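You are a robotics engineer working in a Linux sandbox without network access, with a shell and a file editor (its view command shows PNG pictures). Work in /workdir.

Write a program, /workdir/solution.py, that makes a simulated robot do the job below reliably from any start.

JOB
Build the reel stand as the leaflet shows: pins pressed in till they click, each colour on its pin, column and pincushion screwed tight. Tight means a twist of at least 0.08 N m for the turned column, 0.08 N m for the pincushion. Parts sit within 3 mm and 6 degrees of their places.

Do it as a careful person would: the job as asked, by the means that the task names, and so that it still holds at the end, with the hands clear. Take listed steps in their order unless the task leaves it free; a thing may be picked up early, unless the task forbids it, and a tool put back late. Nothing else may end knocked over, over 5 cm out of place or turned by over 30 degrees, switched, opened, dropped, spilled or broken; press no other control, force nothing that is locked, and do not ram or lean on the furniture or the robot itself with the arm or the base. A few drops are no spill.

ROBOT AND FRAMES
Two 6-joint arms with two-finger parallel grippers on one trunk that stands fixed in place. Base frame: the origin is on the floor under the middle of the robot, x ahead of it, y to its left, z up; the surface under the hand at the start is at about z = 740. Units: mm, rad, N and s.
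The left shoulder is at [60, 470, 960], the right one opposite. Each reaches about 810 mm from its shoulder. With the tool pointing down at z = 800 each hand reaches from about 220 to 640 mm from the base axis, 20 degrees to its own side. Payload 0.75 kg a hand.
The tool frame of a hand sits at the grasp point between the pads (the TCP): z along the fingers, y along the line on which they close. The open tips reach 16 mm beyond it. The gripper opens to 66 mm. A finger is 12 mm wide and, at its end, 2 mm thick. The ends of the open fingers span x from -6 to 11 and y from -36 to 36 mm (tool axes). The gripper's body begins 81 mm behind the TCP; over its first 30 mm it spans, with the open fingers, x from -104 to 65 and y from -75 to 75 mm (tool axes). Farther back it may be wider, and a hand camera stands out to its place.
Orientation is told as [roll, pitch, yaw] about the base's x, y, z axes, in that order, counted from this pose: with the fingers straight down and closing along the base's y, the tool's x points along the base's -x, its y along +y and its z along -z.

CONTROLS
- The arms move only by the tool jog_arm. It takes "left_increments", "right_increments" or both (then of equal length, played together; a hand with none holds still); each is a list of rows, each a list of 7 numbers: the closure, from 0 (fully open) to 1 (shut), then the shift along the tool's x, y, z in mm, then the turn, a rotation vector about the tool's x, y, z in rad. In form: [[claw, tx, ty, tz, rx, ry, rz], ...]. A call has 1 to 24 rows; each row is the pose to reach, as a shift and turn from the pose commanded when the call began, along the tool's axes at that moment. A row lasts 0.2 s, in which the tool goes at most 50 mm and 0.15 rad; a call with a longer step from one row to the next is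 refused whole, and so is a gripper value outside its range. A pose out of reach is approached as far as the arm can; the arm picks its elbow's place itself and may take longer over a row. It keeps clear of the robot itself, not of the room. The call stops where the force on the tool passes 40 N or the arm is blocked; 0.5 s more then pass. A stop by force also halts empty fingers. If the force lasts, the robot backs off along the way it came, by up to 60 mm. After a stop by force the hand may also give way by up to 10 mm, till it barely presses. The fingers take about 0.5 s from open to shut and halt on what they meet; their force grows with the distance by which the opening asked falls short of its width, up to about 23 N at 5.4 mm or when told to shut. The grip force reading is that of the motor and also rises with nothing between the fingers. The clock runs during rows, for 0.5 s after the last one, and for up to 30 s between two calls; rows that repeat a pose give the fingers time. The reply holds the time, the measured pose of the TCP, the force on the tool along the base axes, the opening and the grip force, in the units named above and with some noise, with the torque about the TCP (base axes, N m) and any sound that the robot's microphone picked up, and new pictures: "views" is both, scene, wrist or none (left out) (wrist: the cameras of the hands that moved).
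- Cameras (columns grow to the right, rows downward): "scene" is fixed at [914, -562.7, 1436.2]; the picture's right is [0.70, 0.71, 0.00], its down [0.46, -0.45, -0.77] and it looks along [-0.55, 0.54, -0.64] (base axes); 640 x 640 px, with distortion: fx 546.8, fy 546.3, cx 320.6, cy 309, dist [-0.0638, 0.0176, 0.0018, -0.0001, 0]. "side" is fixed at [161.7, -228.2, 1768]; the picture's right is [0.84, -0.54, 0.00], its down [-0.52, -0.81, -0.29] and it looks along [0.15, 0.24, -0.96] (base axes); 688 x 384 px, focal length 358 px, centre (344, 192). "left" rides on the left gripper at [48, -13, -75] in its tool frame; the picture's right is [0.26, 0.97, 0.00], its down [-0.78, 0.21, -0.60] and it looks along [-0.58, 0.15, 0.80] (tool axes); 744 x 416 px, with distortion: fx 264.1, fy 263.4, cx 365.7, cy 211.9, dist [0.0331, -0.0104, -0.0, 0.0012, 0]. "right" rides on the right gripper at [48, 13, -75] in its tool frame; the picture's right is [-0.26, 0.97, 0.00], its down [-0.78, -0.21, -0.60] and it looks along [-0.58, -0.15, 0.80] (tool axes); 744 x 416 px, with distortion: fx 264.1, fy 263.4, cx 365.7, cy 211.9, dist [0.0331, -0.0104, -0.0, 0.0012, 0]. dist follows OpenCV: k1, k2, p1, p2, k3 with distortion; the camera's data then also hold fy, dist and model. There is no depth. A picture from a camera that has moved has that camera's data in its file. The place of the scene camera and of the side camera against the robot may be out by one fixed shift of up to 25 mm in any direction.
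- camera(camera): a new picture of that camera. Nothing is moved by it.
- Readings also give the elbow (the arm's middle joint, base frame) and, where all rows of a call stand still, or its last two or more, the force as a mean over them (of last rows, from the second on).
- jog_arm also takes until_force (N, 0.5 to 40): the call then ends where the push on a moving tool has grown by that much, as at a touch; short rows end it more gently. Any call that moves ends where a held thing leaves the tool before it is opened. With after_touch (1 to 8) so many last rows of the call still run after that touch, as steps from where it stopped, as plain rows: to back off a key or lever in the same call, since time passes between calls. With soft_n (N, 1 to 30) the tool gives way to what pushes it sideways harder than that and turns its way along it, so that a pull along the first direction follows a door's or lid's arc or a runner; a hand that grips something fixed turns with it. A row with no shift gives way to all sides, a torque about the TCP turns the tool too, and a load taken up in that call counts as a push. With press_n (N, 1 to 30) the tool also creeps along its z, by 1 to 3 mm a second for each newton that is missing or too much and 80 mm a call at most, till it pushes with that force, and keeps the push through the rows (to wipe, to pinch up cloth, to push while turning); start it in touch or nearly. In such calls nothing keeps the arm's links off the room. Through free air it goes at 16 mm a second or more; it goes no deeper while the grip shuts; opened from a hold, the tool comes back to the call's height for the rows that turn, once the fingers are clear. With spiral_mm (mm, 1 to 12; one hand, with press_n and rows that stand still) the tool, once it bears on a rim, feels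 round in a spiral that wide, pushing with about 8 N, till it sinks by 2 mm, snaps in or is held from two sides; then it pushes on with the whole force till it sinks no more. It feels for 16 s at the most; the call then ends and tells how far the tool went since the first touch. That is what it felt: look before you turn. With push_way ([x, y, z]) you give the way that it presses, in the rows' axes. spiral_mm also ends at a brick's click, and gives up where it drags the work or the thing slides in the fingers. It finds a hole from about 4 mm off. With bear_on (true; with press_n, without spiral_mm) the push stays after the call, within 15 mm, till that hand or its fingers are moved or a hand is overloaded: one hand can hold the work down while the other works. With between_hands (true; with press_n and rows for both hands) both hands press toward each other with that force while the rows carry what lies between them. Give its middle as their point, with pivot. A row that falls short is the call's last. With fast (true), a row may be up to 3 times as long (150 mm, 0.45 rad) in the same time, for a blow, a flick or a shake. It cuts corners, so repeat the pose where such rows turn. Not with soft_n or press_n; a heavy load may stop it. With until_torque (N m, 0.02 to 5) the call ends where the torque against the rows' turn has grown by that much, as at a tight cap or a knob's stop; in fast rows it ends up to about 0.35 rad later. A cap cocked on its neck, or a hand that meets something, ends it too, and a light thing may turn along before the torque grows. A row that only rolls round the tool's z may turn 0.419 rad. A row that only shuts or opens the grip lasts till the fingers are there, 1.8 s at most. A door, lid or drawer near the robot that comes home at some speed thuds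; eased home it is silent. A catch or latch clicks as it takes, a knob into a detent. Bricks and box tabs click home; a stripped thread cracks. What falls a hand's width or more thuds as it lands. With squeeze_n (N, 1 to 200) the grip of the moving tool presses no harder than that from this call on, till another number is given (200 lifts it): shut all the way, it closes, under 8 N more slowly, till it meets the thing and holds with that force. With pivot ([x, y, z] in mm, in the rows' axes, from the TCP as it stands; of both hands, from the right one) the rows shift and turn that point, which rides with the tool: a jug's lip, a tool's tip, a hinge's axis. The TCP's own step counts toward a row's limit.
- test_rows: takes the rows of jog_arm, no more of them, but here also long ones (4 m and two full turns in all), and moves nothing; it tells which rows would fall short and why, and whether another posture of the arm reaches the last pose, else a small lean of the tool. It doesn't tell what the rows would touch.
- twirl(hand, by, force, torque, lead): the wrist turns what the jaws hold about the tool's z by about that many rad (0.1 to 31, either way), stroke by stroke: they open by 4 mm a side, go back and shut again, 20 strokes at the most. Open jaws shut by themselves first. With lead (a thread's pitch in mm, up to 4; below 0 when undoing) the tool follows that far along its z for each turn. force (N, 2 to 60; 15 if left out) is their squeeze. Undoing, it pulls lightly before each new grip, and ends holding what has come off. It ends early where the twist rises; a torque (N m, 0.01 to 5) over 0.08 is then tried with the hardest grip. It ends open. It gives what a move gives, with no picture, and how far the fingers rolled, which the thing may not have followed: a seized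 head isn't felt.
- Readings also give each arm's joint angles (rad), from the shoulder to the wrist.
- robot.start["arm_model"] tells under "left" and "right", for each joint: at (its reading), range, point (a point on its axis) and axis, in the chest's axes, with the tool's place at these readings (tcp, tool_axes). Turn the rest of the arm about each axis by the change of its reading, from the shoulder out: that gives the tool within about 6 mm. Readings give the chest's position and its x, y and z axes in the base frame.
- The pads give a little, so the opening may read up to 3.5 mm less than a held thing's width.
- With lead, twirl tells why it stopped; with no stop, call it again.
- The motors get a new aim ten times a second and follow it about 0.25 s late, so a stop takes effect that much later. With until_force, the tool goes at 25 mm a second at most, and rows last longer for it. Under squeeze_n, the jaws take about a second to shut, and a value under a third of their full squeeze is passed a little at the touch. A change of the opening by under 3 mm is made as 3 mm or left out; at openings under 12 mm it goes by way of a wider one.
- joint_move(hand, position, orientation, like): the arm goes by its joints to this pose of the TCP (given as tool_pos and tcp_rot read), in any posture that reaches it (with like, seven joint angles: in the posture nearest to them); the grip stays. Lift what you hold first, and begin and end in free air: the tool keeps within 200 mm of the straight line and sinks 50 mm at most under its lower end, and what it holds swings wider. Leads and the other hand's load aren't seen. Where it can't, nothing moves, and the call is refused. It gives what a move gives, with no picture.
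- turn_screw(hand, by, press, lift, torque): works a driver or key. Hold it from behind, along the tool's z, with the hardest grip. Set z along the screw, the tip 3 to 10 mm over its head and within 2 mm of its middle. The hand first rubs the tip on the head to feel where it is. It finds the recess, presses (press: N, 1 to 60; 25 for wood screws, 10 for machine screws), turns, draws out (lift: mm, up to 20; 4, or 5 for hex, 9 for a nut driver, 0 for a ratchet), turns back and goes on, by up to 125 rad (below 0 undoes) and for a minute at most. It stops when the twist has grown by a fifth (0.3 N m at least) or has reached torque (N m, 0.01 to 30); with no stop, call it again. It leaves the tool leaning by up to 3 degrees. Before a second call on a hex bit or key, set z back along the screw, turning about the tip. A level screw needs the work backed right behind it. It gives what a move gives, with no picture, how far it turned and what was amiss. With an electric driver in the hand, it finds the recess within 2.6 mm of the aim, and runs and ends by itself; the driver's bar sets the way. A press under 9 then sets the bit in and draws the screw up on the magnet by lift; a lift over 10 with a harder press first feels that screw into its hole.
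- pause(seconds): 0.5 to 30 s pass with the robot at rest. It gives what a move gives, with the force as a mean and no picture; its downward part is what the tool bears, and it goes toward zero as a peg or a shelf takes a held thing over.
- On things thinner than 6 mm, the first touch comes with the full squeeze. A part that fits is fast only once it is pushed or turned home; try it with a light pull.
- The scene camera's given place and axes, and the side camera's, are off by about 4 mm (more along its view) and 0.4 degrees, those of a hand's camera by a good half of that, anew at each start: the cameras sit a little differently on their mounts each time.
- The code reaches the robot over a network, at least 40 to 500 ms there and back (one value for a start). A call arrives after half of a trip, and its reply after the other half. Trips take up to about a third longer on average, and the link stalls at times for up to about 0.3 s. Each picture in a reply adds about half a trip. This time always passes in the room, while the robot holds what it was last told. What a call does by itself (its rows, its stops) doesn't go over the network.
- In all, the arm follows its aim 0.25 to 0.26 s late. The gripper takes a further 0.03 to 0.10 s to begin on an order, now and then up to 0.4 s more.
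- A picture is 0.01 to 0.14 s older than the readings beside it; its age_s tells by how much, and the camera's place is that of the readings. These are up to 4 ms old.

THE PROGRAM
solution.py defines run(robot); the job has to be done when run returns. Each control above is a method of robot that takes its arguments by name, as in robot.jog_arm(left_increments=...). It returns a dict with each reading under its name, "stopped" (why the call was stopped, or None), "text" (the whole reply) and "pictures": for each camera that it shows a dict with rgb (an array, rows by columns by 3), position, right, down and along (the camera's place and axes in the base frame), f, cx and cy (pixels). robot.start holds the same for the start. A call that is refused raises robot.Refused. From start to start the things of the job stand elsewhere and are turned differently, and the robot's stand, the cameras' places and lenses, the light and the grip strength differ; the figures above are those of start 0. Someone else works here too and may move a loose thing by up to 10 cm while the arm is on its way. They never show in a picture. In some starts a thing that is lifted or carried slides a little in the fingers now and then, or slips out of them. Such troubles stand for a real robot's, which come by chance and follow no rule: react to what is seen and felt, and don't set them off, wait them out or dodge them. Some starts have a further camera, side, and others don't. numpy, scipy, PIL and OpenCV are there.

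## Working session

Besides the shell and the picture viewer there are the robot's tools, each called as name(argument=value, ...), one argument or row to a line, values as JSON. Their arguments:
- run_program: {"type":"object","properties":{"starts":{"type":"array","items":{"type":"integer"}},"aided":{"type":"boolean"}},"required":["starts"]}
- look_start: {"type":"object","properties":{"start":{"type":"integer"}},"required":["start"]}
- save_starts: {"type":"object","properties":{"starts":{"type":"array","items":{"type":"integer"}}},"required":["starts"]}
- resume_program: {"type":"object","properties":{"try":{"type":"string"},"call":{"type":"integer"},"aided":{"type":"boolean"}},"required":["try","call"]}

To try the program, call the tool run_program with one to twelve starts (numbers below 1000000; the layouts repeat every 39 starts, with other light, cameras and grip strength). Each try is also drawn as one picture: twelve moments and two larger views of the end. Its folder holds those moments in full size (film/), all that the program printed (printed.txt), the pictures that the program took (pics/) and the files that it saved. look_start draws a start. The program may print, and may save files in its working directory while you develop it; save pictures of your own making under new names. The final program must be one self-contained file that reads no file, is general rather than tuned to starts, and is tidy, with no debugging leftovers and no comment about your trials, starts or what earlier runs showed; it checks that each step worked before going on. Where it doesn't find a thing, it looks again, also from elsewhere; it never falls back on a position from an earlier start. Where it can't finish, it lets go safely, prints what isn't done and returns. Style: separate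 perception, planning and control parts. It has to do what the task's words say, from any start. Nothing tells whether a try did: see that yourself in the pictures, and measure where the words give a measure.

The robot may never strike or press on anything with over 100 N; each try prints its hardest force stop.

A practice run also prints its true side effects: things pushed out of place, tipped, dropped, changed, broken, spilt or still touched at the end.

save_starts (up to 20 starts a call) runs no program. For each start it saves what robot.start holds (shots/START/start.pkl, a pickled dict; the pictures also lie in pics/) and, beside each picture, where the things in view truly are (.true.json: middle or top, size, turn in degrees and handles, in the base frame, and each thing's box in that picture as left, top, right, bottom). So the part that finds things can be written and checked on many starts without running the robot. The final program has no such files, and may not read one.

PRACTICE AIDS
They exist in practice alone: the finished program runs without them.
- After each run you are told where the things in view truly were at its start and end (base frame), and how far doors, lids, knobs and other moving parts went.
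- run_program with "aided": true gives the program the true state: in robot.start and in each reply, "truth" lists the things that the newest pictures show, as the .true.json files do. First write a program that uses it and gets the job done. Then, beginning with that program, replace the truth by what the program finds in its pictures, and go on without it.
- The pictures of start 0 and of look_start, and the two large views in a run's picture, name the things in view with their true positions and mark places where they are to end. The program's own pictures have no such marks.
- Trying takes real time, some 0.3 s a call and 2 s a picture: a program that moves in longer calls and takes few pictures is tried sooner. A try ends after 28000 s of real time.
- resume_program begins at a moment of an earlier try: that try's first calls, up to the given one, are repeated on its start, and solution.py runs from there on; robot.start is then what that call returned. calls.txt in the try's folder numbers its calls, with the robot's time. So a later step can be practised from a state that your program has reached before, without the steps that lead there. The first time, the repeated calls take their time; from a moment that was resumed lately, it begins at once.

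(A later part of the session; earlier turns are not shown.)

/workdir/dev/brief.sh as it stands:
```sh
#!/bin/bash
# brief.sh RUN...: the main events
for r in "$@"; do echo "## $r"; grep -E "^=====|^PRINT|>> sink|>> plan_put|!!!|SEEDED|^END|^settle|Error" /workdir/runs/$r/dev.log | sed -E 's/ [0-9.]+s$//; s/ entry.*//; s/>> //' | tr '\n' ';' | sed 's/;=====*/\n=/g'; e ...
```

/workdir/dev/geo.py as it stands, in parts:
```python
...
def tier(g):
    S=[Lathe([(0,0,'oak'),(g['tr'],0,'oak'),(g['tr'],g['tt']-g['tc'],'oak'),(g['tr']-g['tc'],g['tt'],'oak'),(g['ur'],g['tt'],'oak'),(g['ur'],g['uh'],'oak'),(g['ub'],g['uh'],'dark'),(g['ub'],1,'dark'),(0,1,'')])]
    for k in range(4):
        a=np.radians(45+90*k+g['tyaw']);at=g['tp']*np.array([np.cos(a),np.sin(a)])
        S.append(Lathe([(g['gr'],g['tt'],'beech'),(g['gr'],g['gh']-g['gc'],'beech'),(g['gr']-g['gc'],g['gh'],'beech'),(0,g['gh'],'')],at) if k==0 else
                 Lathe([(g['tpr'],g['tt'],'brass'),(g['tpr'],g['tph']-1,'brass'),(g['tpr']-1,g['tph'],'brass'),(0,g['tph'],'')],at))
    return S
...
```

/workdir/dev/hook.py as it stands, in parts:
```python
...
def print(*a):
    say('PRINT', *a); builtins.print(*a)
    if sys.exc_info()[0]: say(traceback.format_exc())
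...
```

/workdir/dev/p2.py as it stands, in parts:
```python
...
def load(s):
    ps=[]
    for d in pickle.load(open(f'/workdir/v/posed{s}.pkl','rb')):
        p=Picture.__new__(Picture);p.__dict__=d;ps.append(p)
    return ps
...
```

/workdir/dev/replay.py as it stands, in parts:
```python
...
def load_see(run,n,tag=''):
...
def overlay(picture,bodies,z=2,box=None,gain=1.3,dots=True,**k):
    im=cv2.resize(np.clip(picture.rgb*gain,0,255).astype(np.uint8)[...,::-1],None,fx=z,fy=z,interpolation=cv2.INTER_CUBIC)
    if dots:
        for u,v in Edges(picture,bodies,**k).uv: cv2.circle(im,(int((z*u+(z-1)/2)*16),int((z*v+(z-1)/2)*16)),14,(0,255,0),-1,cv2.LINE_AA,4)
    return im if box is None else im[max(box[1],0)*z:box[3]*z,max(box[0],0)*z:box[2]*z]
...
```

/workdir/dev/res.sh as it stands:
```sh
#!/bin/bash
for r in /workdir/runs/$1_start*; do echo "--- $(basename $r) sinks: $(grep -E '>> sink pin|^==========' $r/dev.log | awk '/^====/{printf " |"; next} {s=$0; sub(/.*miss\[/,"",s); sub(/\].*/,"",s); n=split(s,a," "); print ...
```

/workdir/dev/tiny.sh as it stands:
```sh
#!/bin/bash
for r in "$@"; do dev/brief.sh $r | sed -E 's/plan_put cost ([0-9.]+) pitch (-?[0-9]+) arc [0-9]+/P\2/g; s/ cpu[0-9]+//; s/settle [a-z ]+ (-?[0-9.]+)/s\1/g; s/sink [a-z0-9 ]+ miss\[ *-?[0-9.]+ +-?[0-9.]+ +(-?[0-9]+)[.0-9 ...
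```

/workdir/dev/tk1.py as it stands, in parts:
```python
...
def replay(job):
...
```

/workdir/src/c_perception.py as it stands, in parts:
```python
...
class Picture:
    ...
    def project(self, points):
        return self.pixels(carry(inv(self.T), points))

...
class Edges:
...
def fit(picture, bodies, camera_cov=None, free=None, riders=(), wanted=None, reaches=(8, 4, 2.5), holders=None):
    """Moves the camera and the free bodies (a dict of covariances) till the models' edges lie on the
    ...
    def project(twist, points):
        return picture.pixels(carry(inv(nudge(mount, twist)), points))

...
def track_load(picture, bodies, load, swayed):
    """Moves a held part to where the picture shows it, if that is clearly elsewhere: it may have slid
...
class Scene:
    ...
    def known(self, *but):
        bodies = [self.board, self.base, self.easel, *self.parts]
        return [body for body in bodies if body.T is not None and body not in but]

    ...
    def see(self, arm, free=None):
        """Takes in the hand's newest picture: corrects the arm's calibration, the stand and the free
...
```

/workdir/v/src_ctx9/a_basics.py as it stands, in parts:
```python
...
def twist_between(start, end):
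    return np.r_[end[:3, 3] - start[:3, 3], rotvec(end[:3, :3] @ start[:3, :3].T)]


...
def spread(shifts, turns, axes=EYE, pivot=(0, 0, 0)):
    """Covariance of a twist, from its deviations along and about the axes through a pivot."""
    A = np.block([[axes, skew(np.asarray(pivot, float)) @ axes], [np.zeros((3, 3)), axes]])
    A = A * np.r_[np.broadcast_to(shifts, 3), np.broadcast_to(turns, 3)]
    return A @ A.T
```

```bash
cd /workdir && cat > dev/lg.sh <<'P'
#!/bin/bash
# lg.sh RUN 'from' 'to'
sed -n "/$2/,/$3/p" /workdir/runs/$1/dev.log | grep -v '^    \(self\|return\|~\|\^\|step\|hold\|if\|raise\|PIN\|arm\|[a-z]\)\|^  File\|Traceback\|^$\|^<run\|CHECKP\|^   *[~^]\|>> lower' | sed -E 's/ +/ /g; s/\[ /[/g; s/ \]/]/g; s/ \| tier[-0-9.]+ .*//; s/ base\[[^]]*\]//' | cut -c1-200
P
chmod +x dev/lg.sh; dev/lg.sh 034_start311 '= thimble t' '= check of the lo' | grep -v 'travel\|approach\| new \|relax\| pick ' | head -90; dev/tiny.sh $(cd runs; ls -d 034_*)
```

```text
========== thimble t1163 cpu124
>> plan thimble cost 7.8 right pitch 3 to [-140. -11. 9.] 3.4s
#435 see r q0.73 n407 tool[0.7 -0.1 -0.3]
settle thimble 0.54
#435 see r q0.68 n463 tool[-0. -0. 0.] | thimble q0.38 n57 d[-0.5 -0.5 -0.2] [-0.1 1. -14.4] z3.0 err[1.2 0.9 1.1] tilt 90/90 yaw -155/88
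>> plan thimble cost 7.6 right pitch 0 to [-140. -11. 9.] 2.0s
#437 see r q0.99 n68 tool[0.6 0.2 0.3]
settle thimble 0.56
#437 see r q0.70 n144 tool[0. 0.1 -0.] | thimble q0.42 n75 d[0.1 -1.2 -0.1] [0. -0.6 2.3] z3.0 err[1.4 -2.8 1.] tilt 90/90 yaw -179/88
>> plan thimble cost 7.8 right pitch 0 to [-140. -11. 9.] 3.8s
#439 see r q0.71 n385 tool[0.7 0.1 -0.4]
settle thimble 0.51
#439 see r q0.66 n442 tool[0. 0. -0.] | thimble q0.31 n55 d[-0.6 -1.5 -0.1] [0. 0.3 -14.1] z3.2 err[1.1 -0.2 1.1] tilt 90/90 yaw -23/88
>> plan thimble cost 7.8 right pitch -0 to [-140. -11. 9.] 2.0s
#441 see r q0.98 n68 tool[0.3 -0. 0.6]
settle thimble 0.56
#441 see r q0.66 n143 tool[0. 0. 0.1] | thimble q0.36 n75 d[-0. 0. -0.] [0. 0. -0.1] z3.0 err[1.3 -0.9 1.] tilt 90/90 yaw -110/88
>> plan thimble cost 7.8 right pitch 0 to [-140. -11. 9.] 3.6s
#443 see r q0.73 n384 tool[0.1 -0. -0.5]
settle thimble 0.50
#443 see r q0.68 n439 tool[0. 0. -0.] | thimble q0.32 n56 d[-0.4 -0.4 -0.2] [0.1 1. -14.] z3.1 err[1.1 0.9 1.1] tilt 90/90 yaw -162/88
>> plan thimble cost 7.7 right pitch 0 to [-140. -11. 9.] 2.0s
#445 see r q0.99 n68 tool[0.3 -0. 0.4]
settle thimble 0.58
#445 see r q0.68 n142 tool[0. 0. 0.1] | thimble q0.40 n74 d[-0. 0. -0.] [0. -0. -0.2] z3.0 err[1.3 -0.8 1.] tilt 90/90 yaw -48/88
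>> plan thimble cost 7.8 right pitch 0 to [-140. -11. 9.] 3.6s
#446 see r q0.98 n88 tool[-0.1 -0. -0.1]
settle thimble 0.63
#446 see r q0.75 n164 tool[0. -0. 0.1] | thimble q0.48 n76 d[-0.1 0. -0.1] [-0. 0.2 0.] z2.6 err[1. -0.8 0.9] tilt 88/90 yaw 180/88
#447 see r q0.72 n185 tool[-0.1 -0.1 0.4] | thimble q0.48 n87 d[-0.1 0. -0.5] [-0. 1.7 -0.8] z2.1 err[0.9 -0.6 0.8] tilt 86/90 yaw 179/88
#448 see r q0.80 n174 tool[-0. -0.1 -0.2] | thimble q0.60 n76 d[0.2 0. 0.] [0. 0.1 0.1] z2.1 err[0. -0.1 -0.2] tilt 86/90 yaw 179/90
#450 see r q0.99 n87 tool[0. 0. -0.1] | held err[0.2 -0.4 -0.9] tilt 86/90 yaw -178/89
>> plan_put cost 0.1 pitch -2 arc 0 0.0s
#451 see r q0.58 n366 tool[0.1 0. -0.1] | held err[0.5 0.5 -0.4] tilt 90/95 yaw -168/2
#452 see r q0.59 n318 tool[0.2 0.2 0.1] | held err[0.2 1.5 -0.4] tilt 90/95 yaw -179/1
>> line_up miss[0.35 1.13 2.35] offset[0. 0.] 0.3s
>> sink thimble miss[0.86 1.49 -0.83] entry 0.0 0.0s
#458 t1265 withdraw r err[-0.2 -1.1 -2.3] F[0 1 -2] open29.3
PRINT thimble: the thimble does not get to its place
========== thimble t1265 cpu153
#460 t1269 retreat r err[0.2 -0.8 -3.6] F[1 1 -1] open29.3
>> plan thimble cost 5.3 left pitch -24 to [26.15 24.17 98.05] 0.8s
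#463 see l q0.57 n213 tool[-0.2 -0.2 0.1]
settle thimble 0.61
#463 see l q0.56 n268 tool[-0.1 0. -0.1] | thimble q0.53 n54 d[-0.1 0.1 -0.] [-0. 0. 0.5] z8.7 err[0.5 -0.2 0.5] tilt 91/90 yaw 65/0
#464 see l q0.51 n197 tool[-0. 0.2 0.5] | thimble q0.61 n82 d[-0.2 -0.3 -0.4] [-1.1 0.4 0.9] z8.2 err[0.1 -0.6 -0.2] tilt 92/90 yaw 67/0
#465 see l q0.51 n194 tool[0.1 0.1 -0.2] | thimble q0.62 n78 d[0.1 -0. -0.1] [-0.1 0. 0.2] z8.1 err[0.1 -0.6 -0.3] tilt 92/90 yaw 67/0
#466 see l q0.47 n194 tool[-0.1 -0.1 0.2] | thimble q0.53 n79 d[-0. 0. -0.2] [0. 0. 0.1] z7.9 err[0.1 -0.6 -0.5] tilt 92/90 yaw 67/0
#467 see l q0.44 n221 tool[-0.1 -0. -0.4] | thimble q0.49 n64 d[-0.1 -0.3 -0.] [0. 0. 0.1] z7.9 err[0.1 0.2 -1.5] tilt 92/90 yaw -90/0
#469 see l q0.55 n232 tool[0. -0.1 -0.] | held err[-0.5 -0.6 -1.4] tilt 92/90 yaw -91/0
>> plan_put cost 2.3 pitch 65 arc 0 0.0s
#471 see l q0.68 n439 tool[-0. 0.4 -0.3] | held err[-0.5 0. -1.1] tilt 0/2 yaw -92/163
#472 see l q0.66 n444 tool[0.3 -0.1 0.3] | held err[0.3 -0.4 -0.3] tilt 1/1 yaw -92/163
>> line_up miss[0.82 0.26 16.04] offset[0. 0.] 0.8s
>> sink thimble miss[0.34 0.52 -0.83] entry 12.4 0.0s
#482 t1328 withdraw l err[1.1 -2.1 2.1] F[5 -3 -2] open29.3
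#482 see l q0.79 n534 tool[0.1 0. 0.1]
#482 see l q0.76 n599 tool[0. -0. -0.] | thimble q0.50 n64 d[-0.1 0.1 0.1] [-0. -0. 0.1] z98.2 err[0.3 0.6 0.2] tilt 0/0 yaw -92/163
========== check of the loaded tier t1328 cpu159
## 034_start198 = blue P20 1 P5 1 snap = green P35 0 ! = green ! = green snap = yellow P20 10 2 P5 3 snap = red P20 10 9 1 snap = column P-0 4 = blue P30 44 = green P40 45 = yellow P40 pop 42 snap = red P25 pop snap 44 = upper tier P10 46 -0 = bare tier = orange P65 20 12 = purple P-30 12 = pink P10 13 = thimble P15 1 tier = loaded tier = pincushion s0.39 P20 4 

## 034_start259 = blue P30 1 P15 1 snap = green P30 0 P30 0 snap = yellow P30 9 9 1 P15 1 snap = red P30 1 snap = column P20 3 = blue P5 0 P20 pop 42 snap = green P50 pop 42 snap = yellow P5 -0 P5 45 = red P35 43 = upper tier P19 0 = bare tier = orange P20 11 = purple P10 13 = pink P20 13 = thimble ! = thimble s0.38 P25 -0 tier = loaded tier = pincushion s0.46 P24 5 

## 034_start304 = blue P30 10 1 P20 1 snap = green P30 9 9 9 11 1 P30 0 snap = yellow P30 1 P15 0 snap = red P30 0 snap = column P25 3 = blue P5 0 P20 45 = green P45 44 = yellow ! = yellow P5 -0 P10 43 = red P30 44 = upper tier P20 0 = bare tier = orange P20 14 = purple P10 12 = pink P21 13 = thimble P25 -1 tier = loaded tier = pincushion P30 4 

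## 034_start306 = blue P30 0 P20 8 1 snap = green P30 1 P30 0 snap = yellow P30 1 P15 0 snap = red P30 1 snap = column P25 3 = blue P20 pop 44 snap = green P45 44 = yellow P20 -0 P5 pop 44 snap = red P20 pop 42 = red snap = upper tier ! = upper tier P20 0 = bare tier = orange P20 11 = purple P10 13 = pink P21 13 = thimble s0.48 P30 -0 tier = loaded tier = pincushion P31 4 

## 034_start310 = blue P20 9 0 P5 1 snap = green P35 9 0 snap = yellow P20 9 1 P5 1 snap = red P20 10 10 10 10 1 snap = column P-0 4 = blue P20 45 = green P39 pop 44 snap = yellow P40 45 = red P25 45 pop = red snap = upper tier P10 0 = bare tier = orange P10 14 = purple P1 12 = pink P15 13 = thimble s0.32 P15 -1 tier = loaded tier = pincushion P10 11 4 

## 034_start311 = blue P15 1 P15 1 snap = green P30 0 snap = yellow P30 1 snap = red P15 1 snap = column P25 3 = blue P5 0 P15 45 = green P30 pop 45 snap = yellow P5 48 pop 45 snap = red P15 44 = upper tier P20 -0 = bare tier = orange P20 13 = purple P65 20 14 = pink P21 19 13 = thimble P-2 -0 ! = thimble P65 -0 tier = loaded tier = pincushion s0.45 P25 4 

## 034_start313 = blue P20 1 P5 0 snap = green P35 1 snap = yellow P20 1 P5 9 0 snap = red P20 1 snap = column P0 5 = blue P15 0 P10 43 = green P40 pop 44 = green snap pop snap = yellow P5 pop 45 snap = red P25 45 = upper tier P10 0 = bare tier = orange P10 12 = purple P15 11 = pink P11 13 = thimble P15 0 tier = loaded tier = pincushion s-0.16 ! = pincushion s0.46 P30 4 

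## 034_start314 = blue P20 0 snap = green P35 9 9 1 snap = yellow P30 12 11 12 0 P35 10 9 8 0 snap = red P45 9 0 snap = column P6 4 = blue P5 3 P15 pop 44 = blue snap = green P25 45 = yellow P5 43 = red P20 45 = upper tier P5 0 = bare tier = orange P0 14 = purple P6 12 = pink P30 13 = thimble P5 -0 tier = loaded tier = pincushion P6 4 

## 034_start317 = blue P20 1 P5 0 snap = green P35 0 snap = yellow P20 0 P5 9 9 0 snap = red P20 0 snap = column P0 3 = blue P5 -0 P10 45 = green P25 45 = yellow P40 pop 42 snap = red P25 44 = upper tier P10 0 = bare tier = orange P10 13 = purple P5 12 = pink P-25 13 = thimble P-3 -0 P60 12 10 13 11 13 12 13 13 ! = thimble plan_put cost inf pitch 74 arc 0 plan_put cost inf pitch 74 arc 0 plan_put cost inf pitch 74 arc 0 plan_put cost inf pitch 74 arc 0 plan_put cost inf pitch 74 arc 0 plan_put cost inf pitch 74 arc 0 plan_put cost inf pitch 74 arc 0 plan_put cost inf pitch 74 arc 0 plan_put cost inf pitch 74 arc 0 plan_put cost inf pitch 74 arc 0 plan_put cost inf pitch 74 arc 0 plan_put cost inf pitch 74 arc 0 plan_put cost inf pitch 74 arc 0 plan_put cost inf pitch 74 arc 0 plan_put cost inf pitch 74 arc 0 plan_put cost inf pitch 74 arc 0 plan_put cost inf pitch 74 arc 0 plan_put cost inf pitch 74 arc 0 plan_put cost inf pitch 74 arc 0 plan_put cost inf pitch 74 arc 0 plan_put cost inf pitch 74 arc 0 plan_put cost inf pitch 74 arc 0 plan_put cost inf pitch 74 arc 0 plan_put cost inf pitch 74 arc 0 plan_put cost inf pitch 74 arc 0 plan_put cost inf pitch 74 arc 0 plan_put cost inf

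## 034_start318 = blue P20 10 10 1 P5 1 snap = green P35 0 snap = yellow P20 10 1 P5 1 snap = red P20 9 1 snap = column P0 4 = blue P20 0 P10 45 = green P39 49 pop 49 snap 45 = yellow P40 pop 43 snap = red P25 45 = upper tier P10 0 = bare tier = orange P11 13 = purple P5 14 = pink P-10 13 = thimble P40 9 -0 tier = loaded tier = pincushion s0.41 P15 4 

## 034_start320 = blue P35 1 snap = green P15 9 1 snap = yellow P20 1 snap = red P5 0 snap = column P30 3 = blue P25 pop 43 = blue snap pop snap = green P20 45 = yellow P19 44 = red P5 pop 44 snap = upper tier P30 -0 = bare tier = orange P66 14 = purple P15 13 = pink P30 12 = thimble s0.48 P30 1 tier = loaded tier = pincushion s-0.42 ! = pincushion s0.49 P30 9 9 4 

## 034_start321 = blue P20 9 9 10 10 10 1 P5 1 snap = green P35 0 snap = yellow P40 9 0 snap = red P20 9 1 snap = column P-0 4 = blue P35 45 = green P35 pop 42 = green snap = yellow P39 pop 44 snap = red P20 45 = upper tier P10 -0 = bare tier = orange P11 13 = purple P0 14 = pink P15 20 19 19 19 19 19 13 = thimble P15 1 tier = loaded tier = pincushion s-0.24 ! = pincushion s0.49 P15 4 
```

```bash
cd /workdir && dev/lg.sh 034_start321 '= pink reel t' '= thimble' | grep -v 'travel\|relax\| pick ' | tail -62 | cut -c1-150; dev/res.sh 034 | grep 'on_top\|---' | cut -c1-140
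```

```text
#440 t1239 new r err[1. 0.1 1.5] F[0 1 5] open20.4
#441 t1241 new r err[1.4 0.4 4.4] F[-1 0 5] open20.4
>> sink pink reel miss[1.3 -0.21 19.4] entry 20.6 0.0s
#442 t1243 put r err[-0.1 -0.8 -0.5] F[-1 0 -2] open20.4
#442 see r q0.76 n689 tool[0. -0. -0.1] | held err[0.2 0.5 -1.] tilt 0/0 yaw 105/-110
#443 t1247 approach r err[-0.2 1.4 0.3] F[0 1 3] open20.4
#443 see r q0.77 n712 tool[-0. 0.1 0.6] | held err[-0.1 0.9 -0.5] tilt 0/1 yaw 106/-110
#444 t1250 approach r err[-0.1 0.5 0.3] F[0 0 1] open20.4
>> line_up miss[-1.17 0.82 23.89] offset[-1.04 0.32] 1.0s
#445 t1252 new r err[-0.2 -0.2 0.2] F[2 1 3] open20.4
#446 t1254 new r err[0.5 0.5 2.6] F[-1 1 4] open20.4
#447 t1256 new r err[1.2 1.3 5.2] F[1 1 8] open20.4
>> sink pink reel miss[-0.47 0.95 19.85] entry 20.6 0.0s
#448 t1258 put r err[0.2 -1.6 -1.6] F[1 1 -2] open20.4
#448 see r q0.77 n684 tool[-0.1 -0. -1.] | held err[0.3 0.4 -0.9] tilt 0/0 yaw 105/-111
#449 t1262 approach r err[-0.2 -0.7 0.6] F[0 1 2] open20.4
#449 see r q0.76 n692 tool[0.1 0. 0.6] | held err[0. 0.2 -0.1] tilt 0/0 yaw 105/-111
#450 t1265 approach r err[0.9 0.3 0.1] F[0 1 1] open20.4
#451 t1267 approach r err[-0.9 0.3 -0.1] F[0 1 1] open20.4
>> line_up miss[-1.97 -1.24 23.53] offset[-1.11 -1.46] 0.9s
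#452 t1269 new r err[-1.7 1.2 -0.] F[-1 0 2] open20.4
#453 t1271 new r err[-1.4 1.5 1.9] F[-2 -2 4] open20.4
#454 t1272 new r err[-0.1 2.7 4.9] F[0 1 7] open20.4
>> sink pink reel miss[-2.47 0.16 19.52] entry 20.6 0.0s
#455 t1275 put r err[-1.9 -0.1 -1.8] F[1 4 -2] open20.4
#455 see r q0.77 n695 tool[-0. 0. -0.6] | held err[-0.3 0.4 -0.8] tilt 0/0 yaw 105/-111
#456 t1278 approach r err[-0.9 -0.2 -0.1] F[0 0 2] open20.4
#456 see r q0.76 n686 tool[0.1 0. 0.6] | held err[0.5 0.4 0.1] tilt 0/1 yaw 105/-111
#457 t1282 approach r err[-1. -1.4 -1.2] F[-2 0 1] open20.4
#458 t1284 approach r err[0.7 -0.1 0.6] F[-1 0 1] open20.4
>> line_up miss[1.12 -2.33 24.23] offset[0.43 -2.34] 0.8s
#459 t1286 new r err[1.5 0.1 -0.6] F[0 0 2] open20.4
#460 t1287 new r err[2. 0.7 1.8] F[2 2 7] open20.4
#461 t1289 new r err[2.5 1.2 4.7] F[0 2 8] open20.4
>> sink pink reel miss[2.65 -1.46 19.27] entry 20.6 0.0s
#462 t1292 put r err[1. -2.2 -2.3] F[0 1 -3] open20.4
#462 see r q0.77 n683 tool[-0. -0.1 -0.4] | held err[0. -0.3 -0.9] tilt 0/0 yaw 105/-111
#463 t1295 approach r err[0.8 -0.8 -1.9] F[-1 0 1] open20.4
#463 see r q0.76 n700 tool[0. 0.3 0.7] | held err[0.3 0.3 0.4] tilt 0/1 yaw 105/-111
#464 t1298 approach r err[1. 0.7 0.6] F[0 0 0] open20.4
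#465 t1300 approach r err[0.3 0.9 0.5] F[0 0 1] open20.4
#466 t1303 approach r err[0.1 -0.2 0.6] F[0 1 1] open20.4
>> line_up miss[-0.9 -2.52 24.15] offset[-0.97 -2.51] 0.8s
#467 t1304 new r err[0.6 -0.1 -0.5] F[0 2 3] open20.4
#468 t1306 new r err[1.3 0.6 2.3] F[0 0 7] open20.4
#469 t1308 new r err[1.8 1.1 5.3] F[1 1 8] open20.4
>> sink pink reel miss[0.46 -1.68 19.88] entry 20.6 0.0s
#470 t1310 put r err[-0.1 -1.6 -0.7] F[-1 0 -2] open20.4
#470 see r q0.76 n689 tool[-0.1 -0.3 -0.4] | held err[-0.3 -0.1 -0.5] tilt 0/1 yaw 104/-112
#471 t1314 approach r err[-0.5 0.2 -1.4] F[0 1 2] open20.4
#471 see r q0.77 n728 tool[-0.4 -0.2 0.3] | held err[-0.6 0.4 -0.3] tilt 0/0 yaw 105/-112
#472 t1317 approach r err[0.4 0.7 -0.4] F[0 2 2] open20.4
>> line_up miss[0.18 1.64 23.18] offset[-0.2 0.94] 0.8s
#473 t1319 new r err[-0.1 -0.3 -0.] F[2 1 1] open20.4
#474 t1321 new r err[0.1 -0.3 0.] F[2 0 1] open20.4
#475 t1323 new r err[0.6 0.2 1.1] F[0 0 2] open20.4
#476 t1324 new r err[0.2 -0.1 1.4] F[1 0 1] open20.4
>> sink pink reel miss[0.46 1.04 13.42] entry 20.6 0.0s
#479 t1330 withdraw r err[0.1 -1.7 -0.9] F[1 1 -2] open36.4
#479 see r q0.76 n931 tool[0.1 -0.2 -0.8]
#479 see r q0.79 n937 tool[-0. 0. 0.1] | pink reel q0.85 n120 d[-0.1 0.4 0.5] [-0.6 0.2 0.9] z97.7 err[-0.9 -0.3 -0.3] tilt 0/0 yaw 104/-112
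========== thimble t1330 cpu130
--- 034_start198 sinks:  | 1.3 1.6 | 0.9 | 10.5 2.2 3.1 | 10.0 9.3 1.3 | 13.9 | 4.3 |
on_top blu r lean 5 gap[0.5 0.2 -0.5] grip 2 -> gap[1.1 -1.6 0.8] open 2.5 n 3 held True click True
on_top gre r lean 14 gap[-0.5 -1.8 1.3] grip 11 -> gap[-0.7 6.9 11.2] open 5.6 n 2 held False click False
on_top gre r lean 13 gap[-0.3 1.2 -0.3] grip 10 -> gap[-0.4 -7.7 8.8] open 5.6 n 2 held False click False
on_top gre r lean 19 gap[-0.3 -0.1 -0.8] grip 2 -> gap[0.2 2.8 0.7] open 2.8 n 3 held True click True
on_top yel r lean 0 gap[-0.4 -0. -1.] grip 0 -> gap[1. -0.7 0.1] open 1.7 n 3 held True click True
on_top red r lean 5 gap[-0.3 1.7 -0.9] grip 0 -> gap[0.8 -0.5 0.2] open 1.7 n 2 held True click True
--- 034_start259 sinks:  | 1.6 1.3 | 0.9 0.6 | 9.3 9.6 1.7 1.3 | 1.2 | 13.2 | 5.3 |
on_top blu r lean 15 gap[-0.4 0.8 -0.3] grip 2 -> gap[-0.5 -1.5 1.1] open 4.5 n 3 held True click True
on_top gre r lean 24 gap[0.9 -1.4 -0.3] grip 4 -> gap[1. 2.4 0.3] open 3.4 n 4 held True click True
on_top yel r lean 0 gap[-1.4 0.2 -0.9] grip 0 -> gap[-0.2 -0.6 0.1] open 1.8 n 3 held True click True
on_top red r lean 10 gap[-0.3 1.4 -0.3] grip 0 -> gap[-0.3 1.4 -0.3] open 2.4 n 0 held True click True
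--- 034_start304 sinks:  | 10.4 1.1 1.1 | 9.0 9.4 9.3 11.6 1.1 0.7 | 1.4 0.6 | 1.0 | 13.5 | 4.5 |
on_top blu r lean 15 gap[-0.5 3.2 -0.4] grip 0 -> gap[-0.4 0.7 0.3] open 0.7 n 3 held True click True
on_top gre r lean 24 gap[0.5 0.5 0.2] grip 3 -> gap[1.1 -2.7 0.4] open 2.8 n 3 held True click True
on_top yel r lean 0 gap[-1.5 -0.4 -0.7] grip 0 -> gap[0.9 -1.3 0.3] open 1.8 n 3 held True click True
on_top red r lean 9 gap[-0.1 -0.3 -0.8] grip 1 -> gap[-0.1 -3.2 0.2] open 2.1 n 3 held True click True
--- 034_start306 sinks:  | 0.9 8.9 1.4 | 1.1 0.8 | 1.1 0.5 | 1.2 | 13.2 | 4.6 |
--- 034_start310 sinks:  | 9.5 0.9 1.6 | 9.9 1.0 | 9.4 1.4 1.2 | 10.6 10.2 10.2 10.3 1.5 | 13.9 | 11.8 4.8 |
--- 034_start311 sinks:  | 1.4 1.1 | 0.5 | 1.1 | 1.2 | 19.1 13.9 | 5.0 |
--- 034_start313 sinks:  | 1.4 0.6 | 1.2 | 1.4 9.1 0.4 | 1.0 | 13.1 | 4.9 |
on_top gre r lean 15 gap[-0.8 -1.7 1.6] grip 2 -> gap[-0.8 0.8 2.2] open 3.7 n 3 held True click True
--- 034_start314 sinks:  | 0.3 | 9.4 9.8 1.6 | 12.1 11.1 12.2 0.1 10.2 9.7 8.9 0.9 | 9.1 0.8 | 13.2 | 4.3 |
--- 034_start317 sinks:  | 1.4 0.9 | 0.8 | 0.9 9.7 9.7 0.8 | 0.9 | 13.8 |
--- 034_start318 sinks:  | 10.4 10.5 1.9 1.4 | 0.9 | 10.2 1.5 1.4 | 9.1 1.6 | 13.0 | 4.3 |
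--- 034_start320 sinks:  | 1.4 | 9.2 2.0 | 1.5 | 0.9 | 12.9 | 9.2 9.1 4.5 |
on_top blu r lean 14 gap[-0.2 1.2 -1.] grip 3 -> gap[0.2 4.5 0.] open 4.2 n 3 held True click True
--- 034_start321 sinks:  | 9.0 9.4 10.9 10.6 10.5 1.7 1.5 | 1.0 | 9.5 0.5 | 10.0 1.9 | 20.7 19.4 19.9 19.5 19.3 19.9 13.4 | 4.4 |
on_top gre r lean 15 gap[1.2 -0.1 0.] grip 3 -> gap[1. 1.8 1.5] open 4.1 n 3 held True click True
```

```bash
cd /workdir && cat > /tmp/t2.py <<'P'
exec(open('/workdir/dev/replay.py').read())
np.set_printoptions(precision=2)
def refit(picture, bodies, part, guesses, margin):
    def trial(T, cov, reaches):
        part.T = T
        result = fit(picture, bodies, free={part: cov}, wanted=[part], reaches=reaches)
        return result.qualities[part], result.counts[part], part.T
    start = part.T
    quality, count, _ = trial(start, spread((.1, .1, .3), .003), (2.5,))
    trials = [trial(T, cov, (4, 2.5)) for T, cov in guesses]
    best, T = max(((q * min(1, n / (.6 * count + 1)), T) for q, n, T in trials), key=lambda result: result[0])
    print('  now',round(quality,2),round(count),'best',round(best,2),np.degrees(twist_between(start,T)[3:]).round(), twist_between(start,T)[:3])
    part.T=start; return False
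ims=[]
for n in (433,435,436,441,442,446,447,453,462,467):
    sc,a,free=load_see('034_start317',n); pic,r=sc.see(a,free); print(n)
    track_load(pic,sc.known(),a.load,True)
    u=pic.project(a.load.middle).astype(int)
    ims.append(overlay(pic,sc.known()+[pic.fingers],4,(u[0]-45,u[1]-45,u[0]+45,u[1]+45),wanted=[a.load]))
cv2.imwrite('/workdir/v/a.png',np.vstack([np.hstack(ims[i:i+5]) for i in (0,5)]))
P
python /tmp/t2.py; grep -h 'REFIT' runs/034*/dev.log runs/02[12]*/dev.log | grep -v 'pin [0-9]' | cut -c1-150
```

```text
433
  now 0.6 65 best 0.64 [ 3. -3. -0.] [-0.02  0.09 -2.08]
435
  now 0.26 71 best 0.43 [13.  0.  0.] [-0.13  3.32  1.35]
436
  now 0.2 70 best 0.37 [13.  0. -0.] [-0.11  3.42  1.36]
441
  now 0.29 72 best 0.44 [13.  1.  0.] [-0.14  3.33  1.39]
442
  now 0.26 71 best 0.45 [13.  1.  0.] [-0.14  3.3   1.35]
446
  now 0.3 71 best 0.48 [13.  1.  0.] [-0.16  3.32  1.35]
447
  now 0.4 69 best 0.41 [-0. -0.  0.] [ 0.01 -0.07 -0.08]
453
  now 0.28 69 best 0.35 [9. 0. 0.] [-0.09  2.11 -0.98]
462
  now 0.24 69 best 0.36 [10.  0.  0.] [-0.09  2.24 -1.03]
467
  now 0.26 69 best 0.37 [10.  0.  0.] [-0.07  2.28 -1.05]
REFIT track_load blue reel d[ 0.2  0.1 -5.1] [ 0.2 -0.4  0. ] err[ 0.5  0.5 -1.3] tilt 0/1 yaw -75/142
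REFIT track_load green reel d[-0.1  0.  -0.7] [-0.1  0.   0. ] err[ 0.3 -1.6 -0.5] tilt 1/1 yaw 90/101
REFIT track_load yellow reel d[ -0.3  -0.  -14.5] [-0.   0.2  0. ] err[ 0.1 -0.  -0.2] tilt 1/1 yaw 0/61
REFIT track_load green reel d[ 0.2 -0.2 -3.1] [-0.3 -0.3  0. ] err[-0.2  0.2 -0.4] tilt 0/1 yaw -0/-113
REFIT track_load blue reel d[-0.1 -0.1 -2.8] [-0.1  0.1 -0. ] err[ 0.5  1.5 -0. ] tilt 0/0 yaw -15/41
REFIT track_load green reel d[-0.3  0.1 -1.2] [0.2 0.4 0. ] err[-0.9 -0.2  0.6] tilt 1/3 yaw -45/-112
REFIT track_load yellow reel d[-0.3 -0.3  2.1] [-1.   0.9 -0. ] err[-0.9 -0.8  1.5] tilt 2/0 yaw 0/-66
REFIT track_load blue reel d[0.1 0.  3. ] [ 0.1 -0.1 -0. ] err[-2.   1.1  2.3] tilt 1/1 yaw 0/171
REFIT track_load thimble d[-0.2  3.3  1.3] [13.1  0.6  0. ] err[-0.9  2.4  0.7] tilt 13/0 yaw -87/-132
REFIT track_load blue reel d[ 0.2 -0.5 -3. ] [-0.4 -0.1 -0. ] err[-0.2 -0.1  0.1] tilt 0/4 yaw -75/128
REFIT track_load blue reel d[ 0.4  0.3 -4.7] [ 0.4 -0.6 -0. ] err[-0.3 -0.1 -0.6] tilt 1/3 yaw -105/97
REFIT track_load green reel d[ 0.1 -0.  -5.9] [-0.  -0.1 -0. ] err[-2.3  1.9  0.7] tilt 1/2 yaw -44/23
REFIT track_load blue reel d[-0.3 -0.2 -0.8] [-0.2  0.2 -0. ] err[-0.3  0.9 -0.5] tilt 0/0 yaw -75/157
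REFIT track_load upper tier d[ 0.1  0.3 -1.2] [ 0.3 -0.1  0. ] err[-1.   0.9 -0.3] tilt 0/1 yaw -1/-86
REFIT track_load thimble d[0.  0.  1.9] [-0.  0.  0.] err[ 0.1 -2.5  2.2] tilt 1/0 yaw -0/21
REFIT track_load green reel d[0.2 0.6 1.9] [ 0.5 -0.3  0. ] err[-1.3 -1.2  1.5] tilt 0/1 yaw -0/-142
REFIT track_load green reel d[ 0.4  0.2 -0.8] [ 0.1 -0.2 -0. ] err[ 0.  -0.2  0.9] tilt 0/0 yaw -30/-172
REFIT is_perched purple reel d[-1.4 -0.8  5.2] [-2.7  5.1  0. ] err[-51.9   0.7   4.2] tilt 6/0 yaw -16/121
REFIT is_perched purple reel d[1.5 0.6 6.4] [ 1.6 -5.2 -0.1] err[  7.2 -25.7   8.4] tilt 6/90 yaw 148/24
REFIT track_load green reel d[-0.5 -0.3  0.6] [-0.3  0.5 -0. ] err[-0.  -0.5 -0.5] tilt 1/1 yaw -0/-69
REFIT track_load upper tier d[-0.5 -0.8 -5.7] [-0.8  0.4  0. ] err[ 0.1 -0.7 -0.2] tilt 1/2 yaw 0/-85
REFIT track_load orange reel d[-0.  -0.  -2.1] [ 0.   0.1 -0. ] err[ 0.7 -0.  -0.8] tilt 1/2 yaw 31/-157
REFIT track_load thimble d[ 0.1 -0.1  0.8] [-0. -0. -0.] err[ 0.8 -0.4  0.1] tilt 0/1 yaw 0/145
REFIT track_load red reel d[ 0.  -0.1 -2.1] [-0.2 -0.2  0. ] err[ 1.6 -1.5 -0.8] tilt 1/2 yaw -60/-22
REFIT track_load orange reel d[ 0.  -0.   3.7] [-0.  0. -0.] err[-0.6  0.7  0.4] tilt 0/176 yaw 91/-8
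REFIT track_load pincushion d[  0.   -0.  -11.2] [-0. -0.  0.] err[ 0.4 -1.3 -0.3] tilt 1/7 yaw 60/-48
REFIT track_load column d[  0.2   0.  -13.2] [-0.1 -0.2 -0. ] err[-0.6 -0.2 -0.1] tilt 1/0 yaw -0/-89
REFIT track_load orange reel d[ 0.1 -0.  -3.4] [-0.  -0.1 -0. ] err[-0.5  1.6  0.2] tilt 0/180 yaw 105/-53
REFIT track_load thimble d[ 0.1 -0.   2.1] [-0. -0.  0.] err[-1.5 -1.1  2. ] tilt 1/1 yaw 0/22
REFIT track_load pincushion d[-0.1 -0.  -5. ] [ 0. -0. -0.] err[-0.8  0.5  0.4] tilt 0/1 yaw 135/49
REFIT is_perched thimble d[-0.8 -0.7  3.5] [-1.8  1.4  0. ] err[-2.1 -1.7  3.5] tilt 2/0 yaw -56/-145
REFIT track_load upper tier d[-0.1 -0.4 -5.1] [-0.4  0.1  0. ] err[-0.   0.1 -0.5] tilt 0/0 yaw 0/-83
REFIT track_load thimble d[-0.   0.  -6.4] [-0. -0.  0.] err[-0.4 -4.4 -1.1] tilt 95/81 yaw 84/142
REFIT is_perched thimble d[-0.4  0.1  4. ] [-0.5  1.6 -0. ] err[-0.3  2.9  4.2] tilt 2/0 yaw -63/134
REFIT track_load purple reel d[-0.1  0.   1.5] [-0.1  0.1  0. ] err[-0.4  0.2  1. ] tilt 0/2 yaw 45/24
REFIT is_perched thimble d[-0.3 -2.   4. ] [-5.7  1.   0.1] err[-1.1 -0.7  4. ] tilt 6/0 yaw -25/-67
REFIT track_load thimble d[ 0.1 -0.   0.7] [-0. -0. -0.] err[ 0.4  0.2 -0.3] tilt 0/0 yaw 0/-173
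REFIT track_load thimble d[0.  0.  3.9] [-0. -0.  0.] err[-1.7  1.   4.1] tilt 88/91 yaw 177/84
REFIT is_perched blue reel d[-0.3  0.2  2.2] [0.3 0.3 0. ] err[-0.9  1.   0.9] tilt 0/0 yaw -60/69
REFIT track_load thimble d[ 0.  -0.   3.2] [-0. -0. -0.] err[-0.4  1.2  2.6] tilt 0/0 yaw -0/179
REFIT track_load thimble d[ 0.  -0.1 -3.8] [-0. -0.  0.] err[-1.4 -0.3  0.9] tilt 1/1 yaw 91/-89
REFIT track_load thimble d[ 0.1 -0.   1.9] [-0. -0.  0.] err[-0.3 -1.3  0.9] tilt 0/0 yaw 0/30
REFIT track_load upper tier d[ 0.2 -1.4  4.1] [-2.8 -0.3  0. ] err[ 0.1 -0.1 -0.2] tilt 3/3 yaw 0/-90
```

View /workdir/v/a.png

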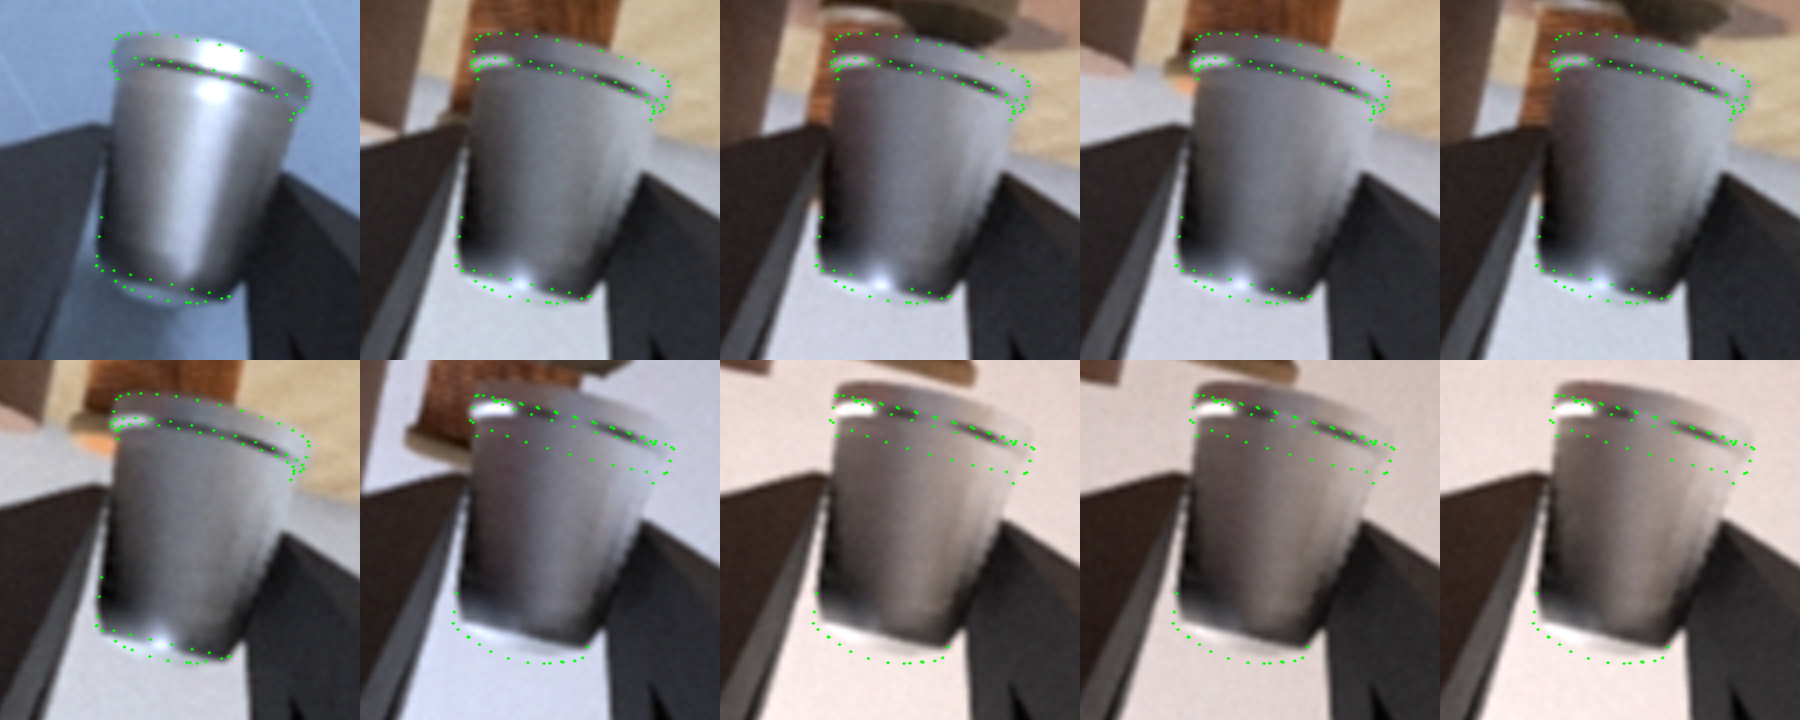

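```bash
cd /workdir; ls; wc -l src/*; cat build.sh; cat dev/edit.py
```

```text
build.sh
dev
mon.sh
pics
runs
shots
solution.py
src
start0
tools_m.py
v
    89 src/a_basics.py
   335 src/b_models.py
   777 src/c_perception.py
   300 src/d_planning.py
   187 src/e_control.py
   645 src/f_job.py
  2333 total
#!/bin/bash
# build.sh [dev files...]: joins the parts into solution.py
cd /workdir
python - "$@" <<'P'
import sys,glob
s='\n\n'.join(open(f).read() for f in sorted(glob.glob('src/[a-z]_*.py')))
for f in sys.argv[1:]: s+='\n\n'+open(f).read()
open('solution.py','w').write(s)
P
python -c "import ast;ast.parse(open('/workdir/solution.py').read())" && wc -l solution.py
class F:
    def __init__(s,n): s.p='/workdir/src/'+n if '/' not in n else n; s.s=open(s.p).read()
    def rep(s,a,b):
        assert s.s.count(a)==1,(s.s.count(a),a); s.s=s.s.replace(a,b); open(s.p,'w').write(s.s); return s
    def between(s,a,b,new):
        i=s.s.index(a); j=s.s.index(b,i+1) if b else len(s.s); s.s=s.s[:i]+new+s.s[j:]; open(s.p,'w').write(s.s); return s
```

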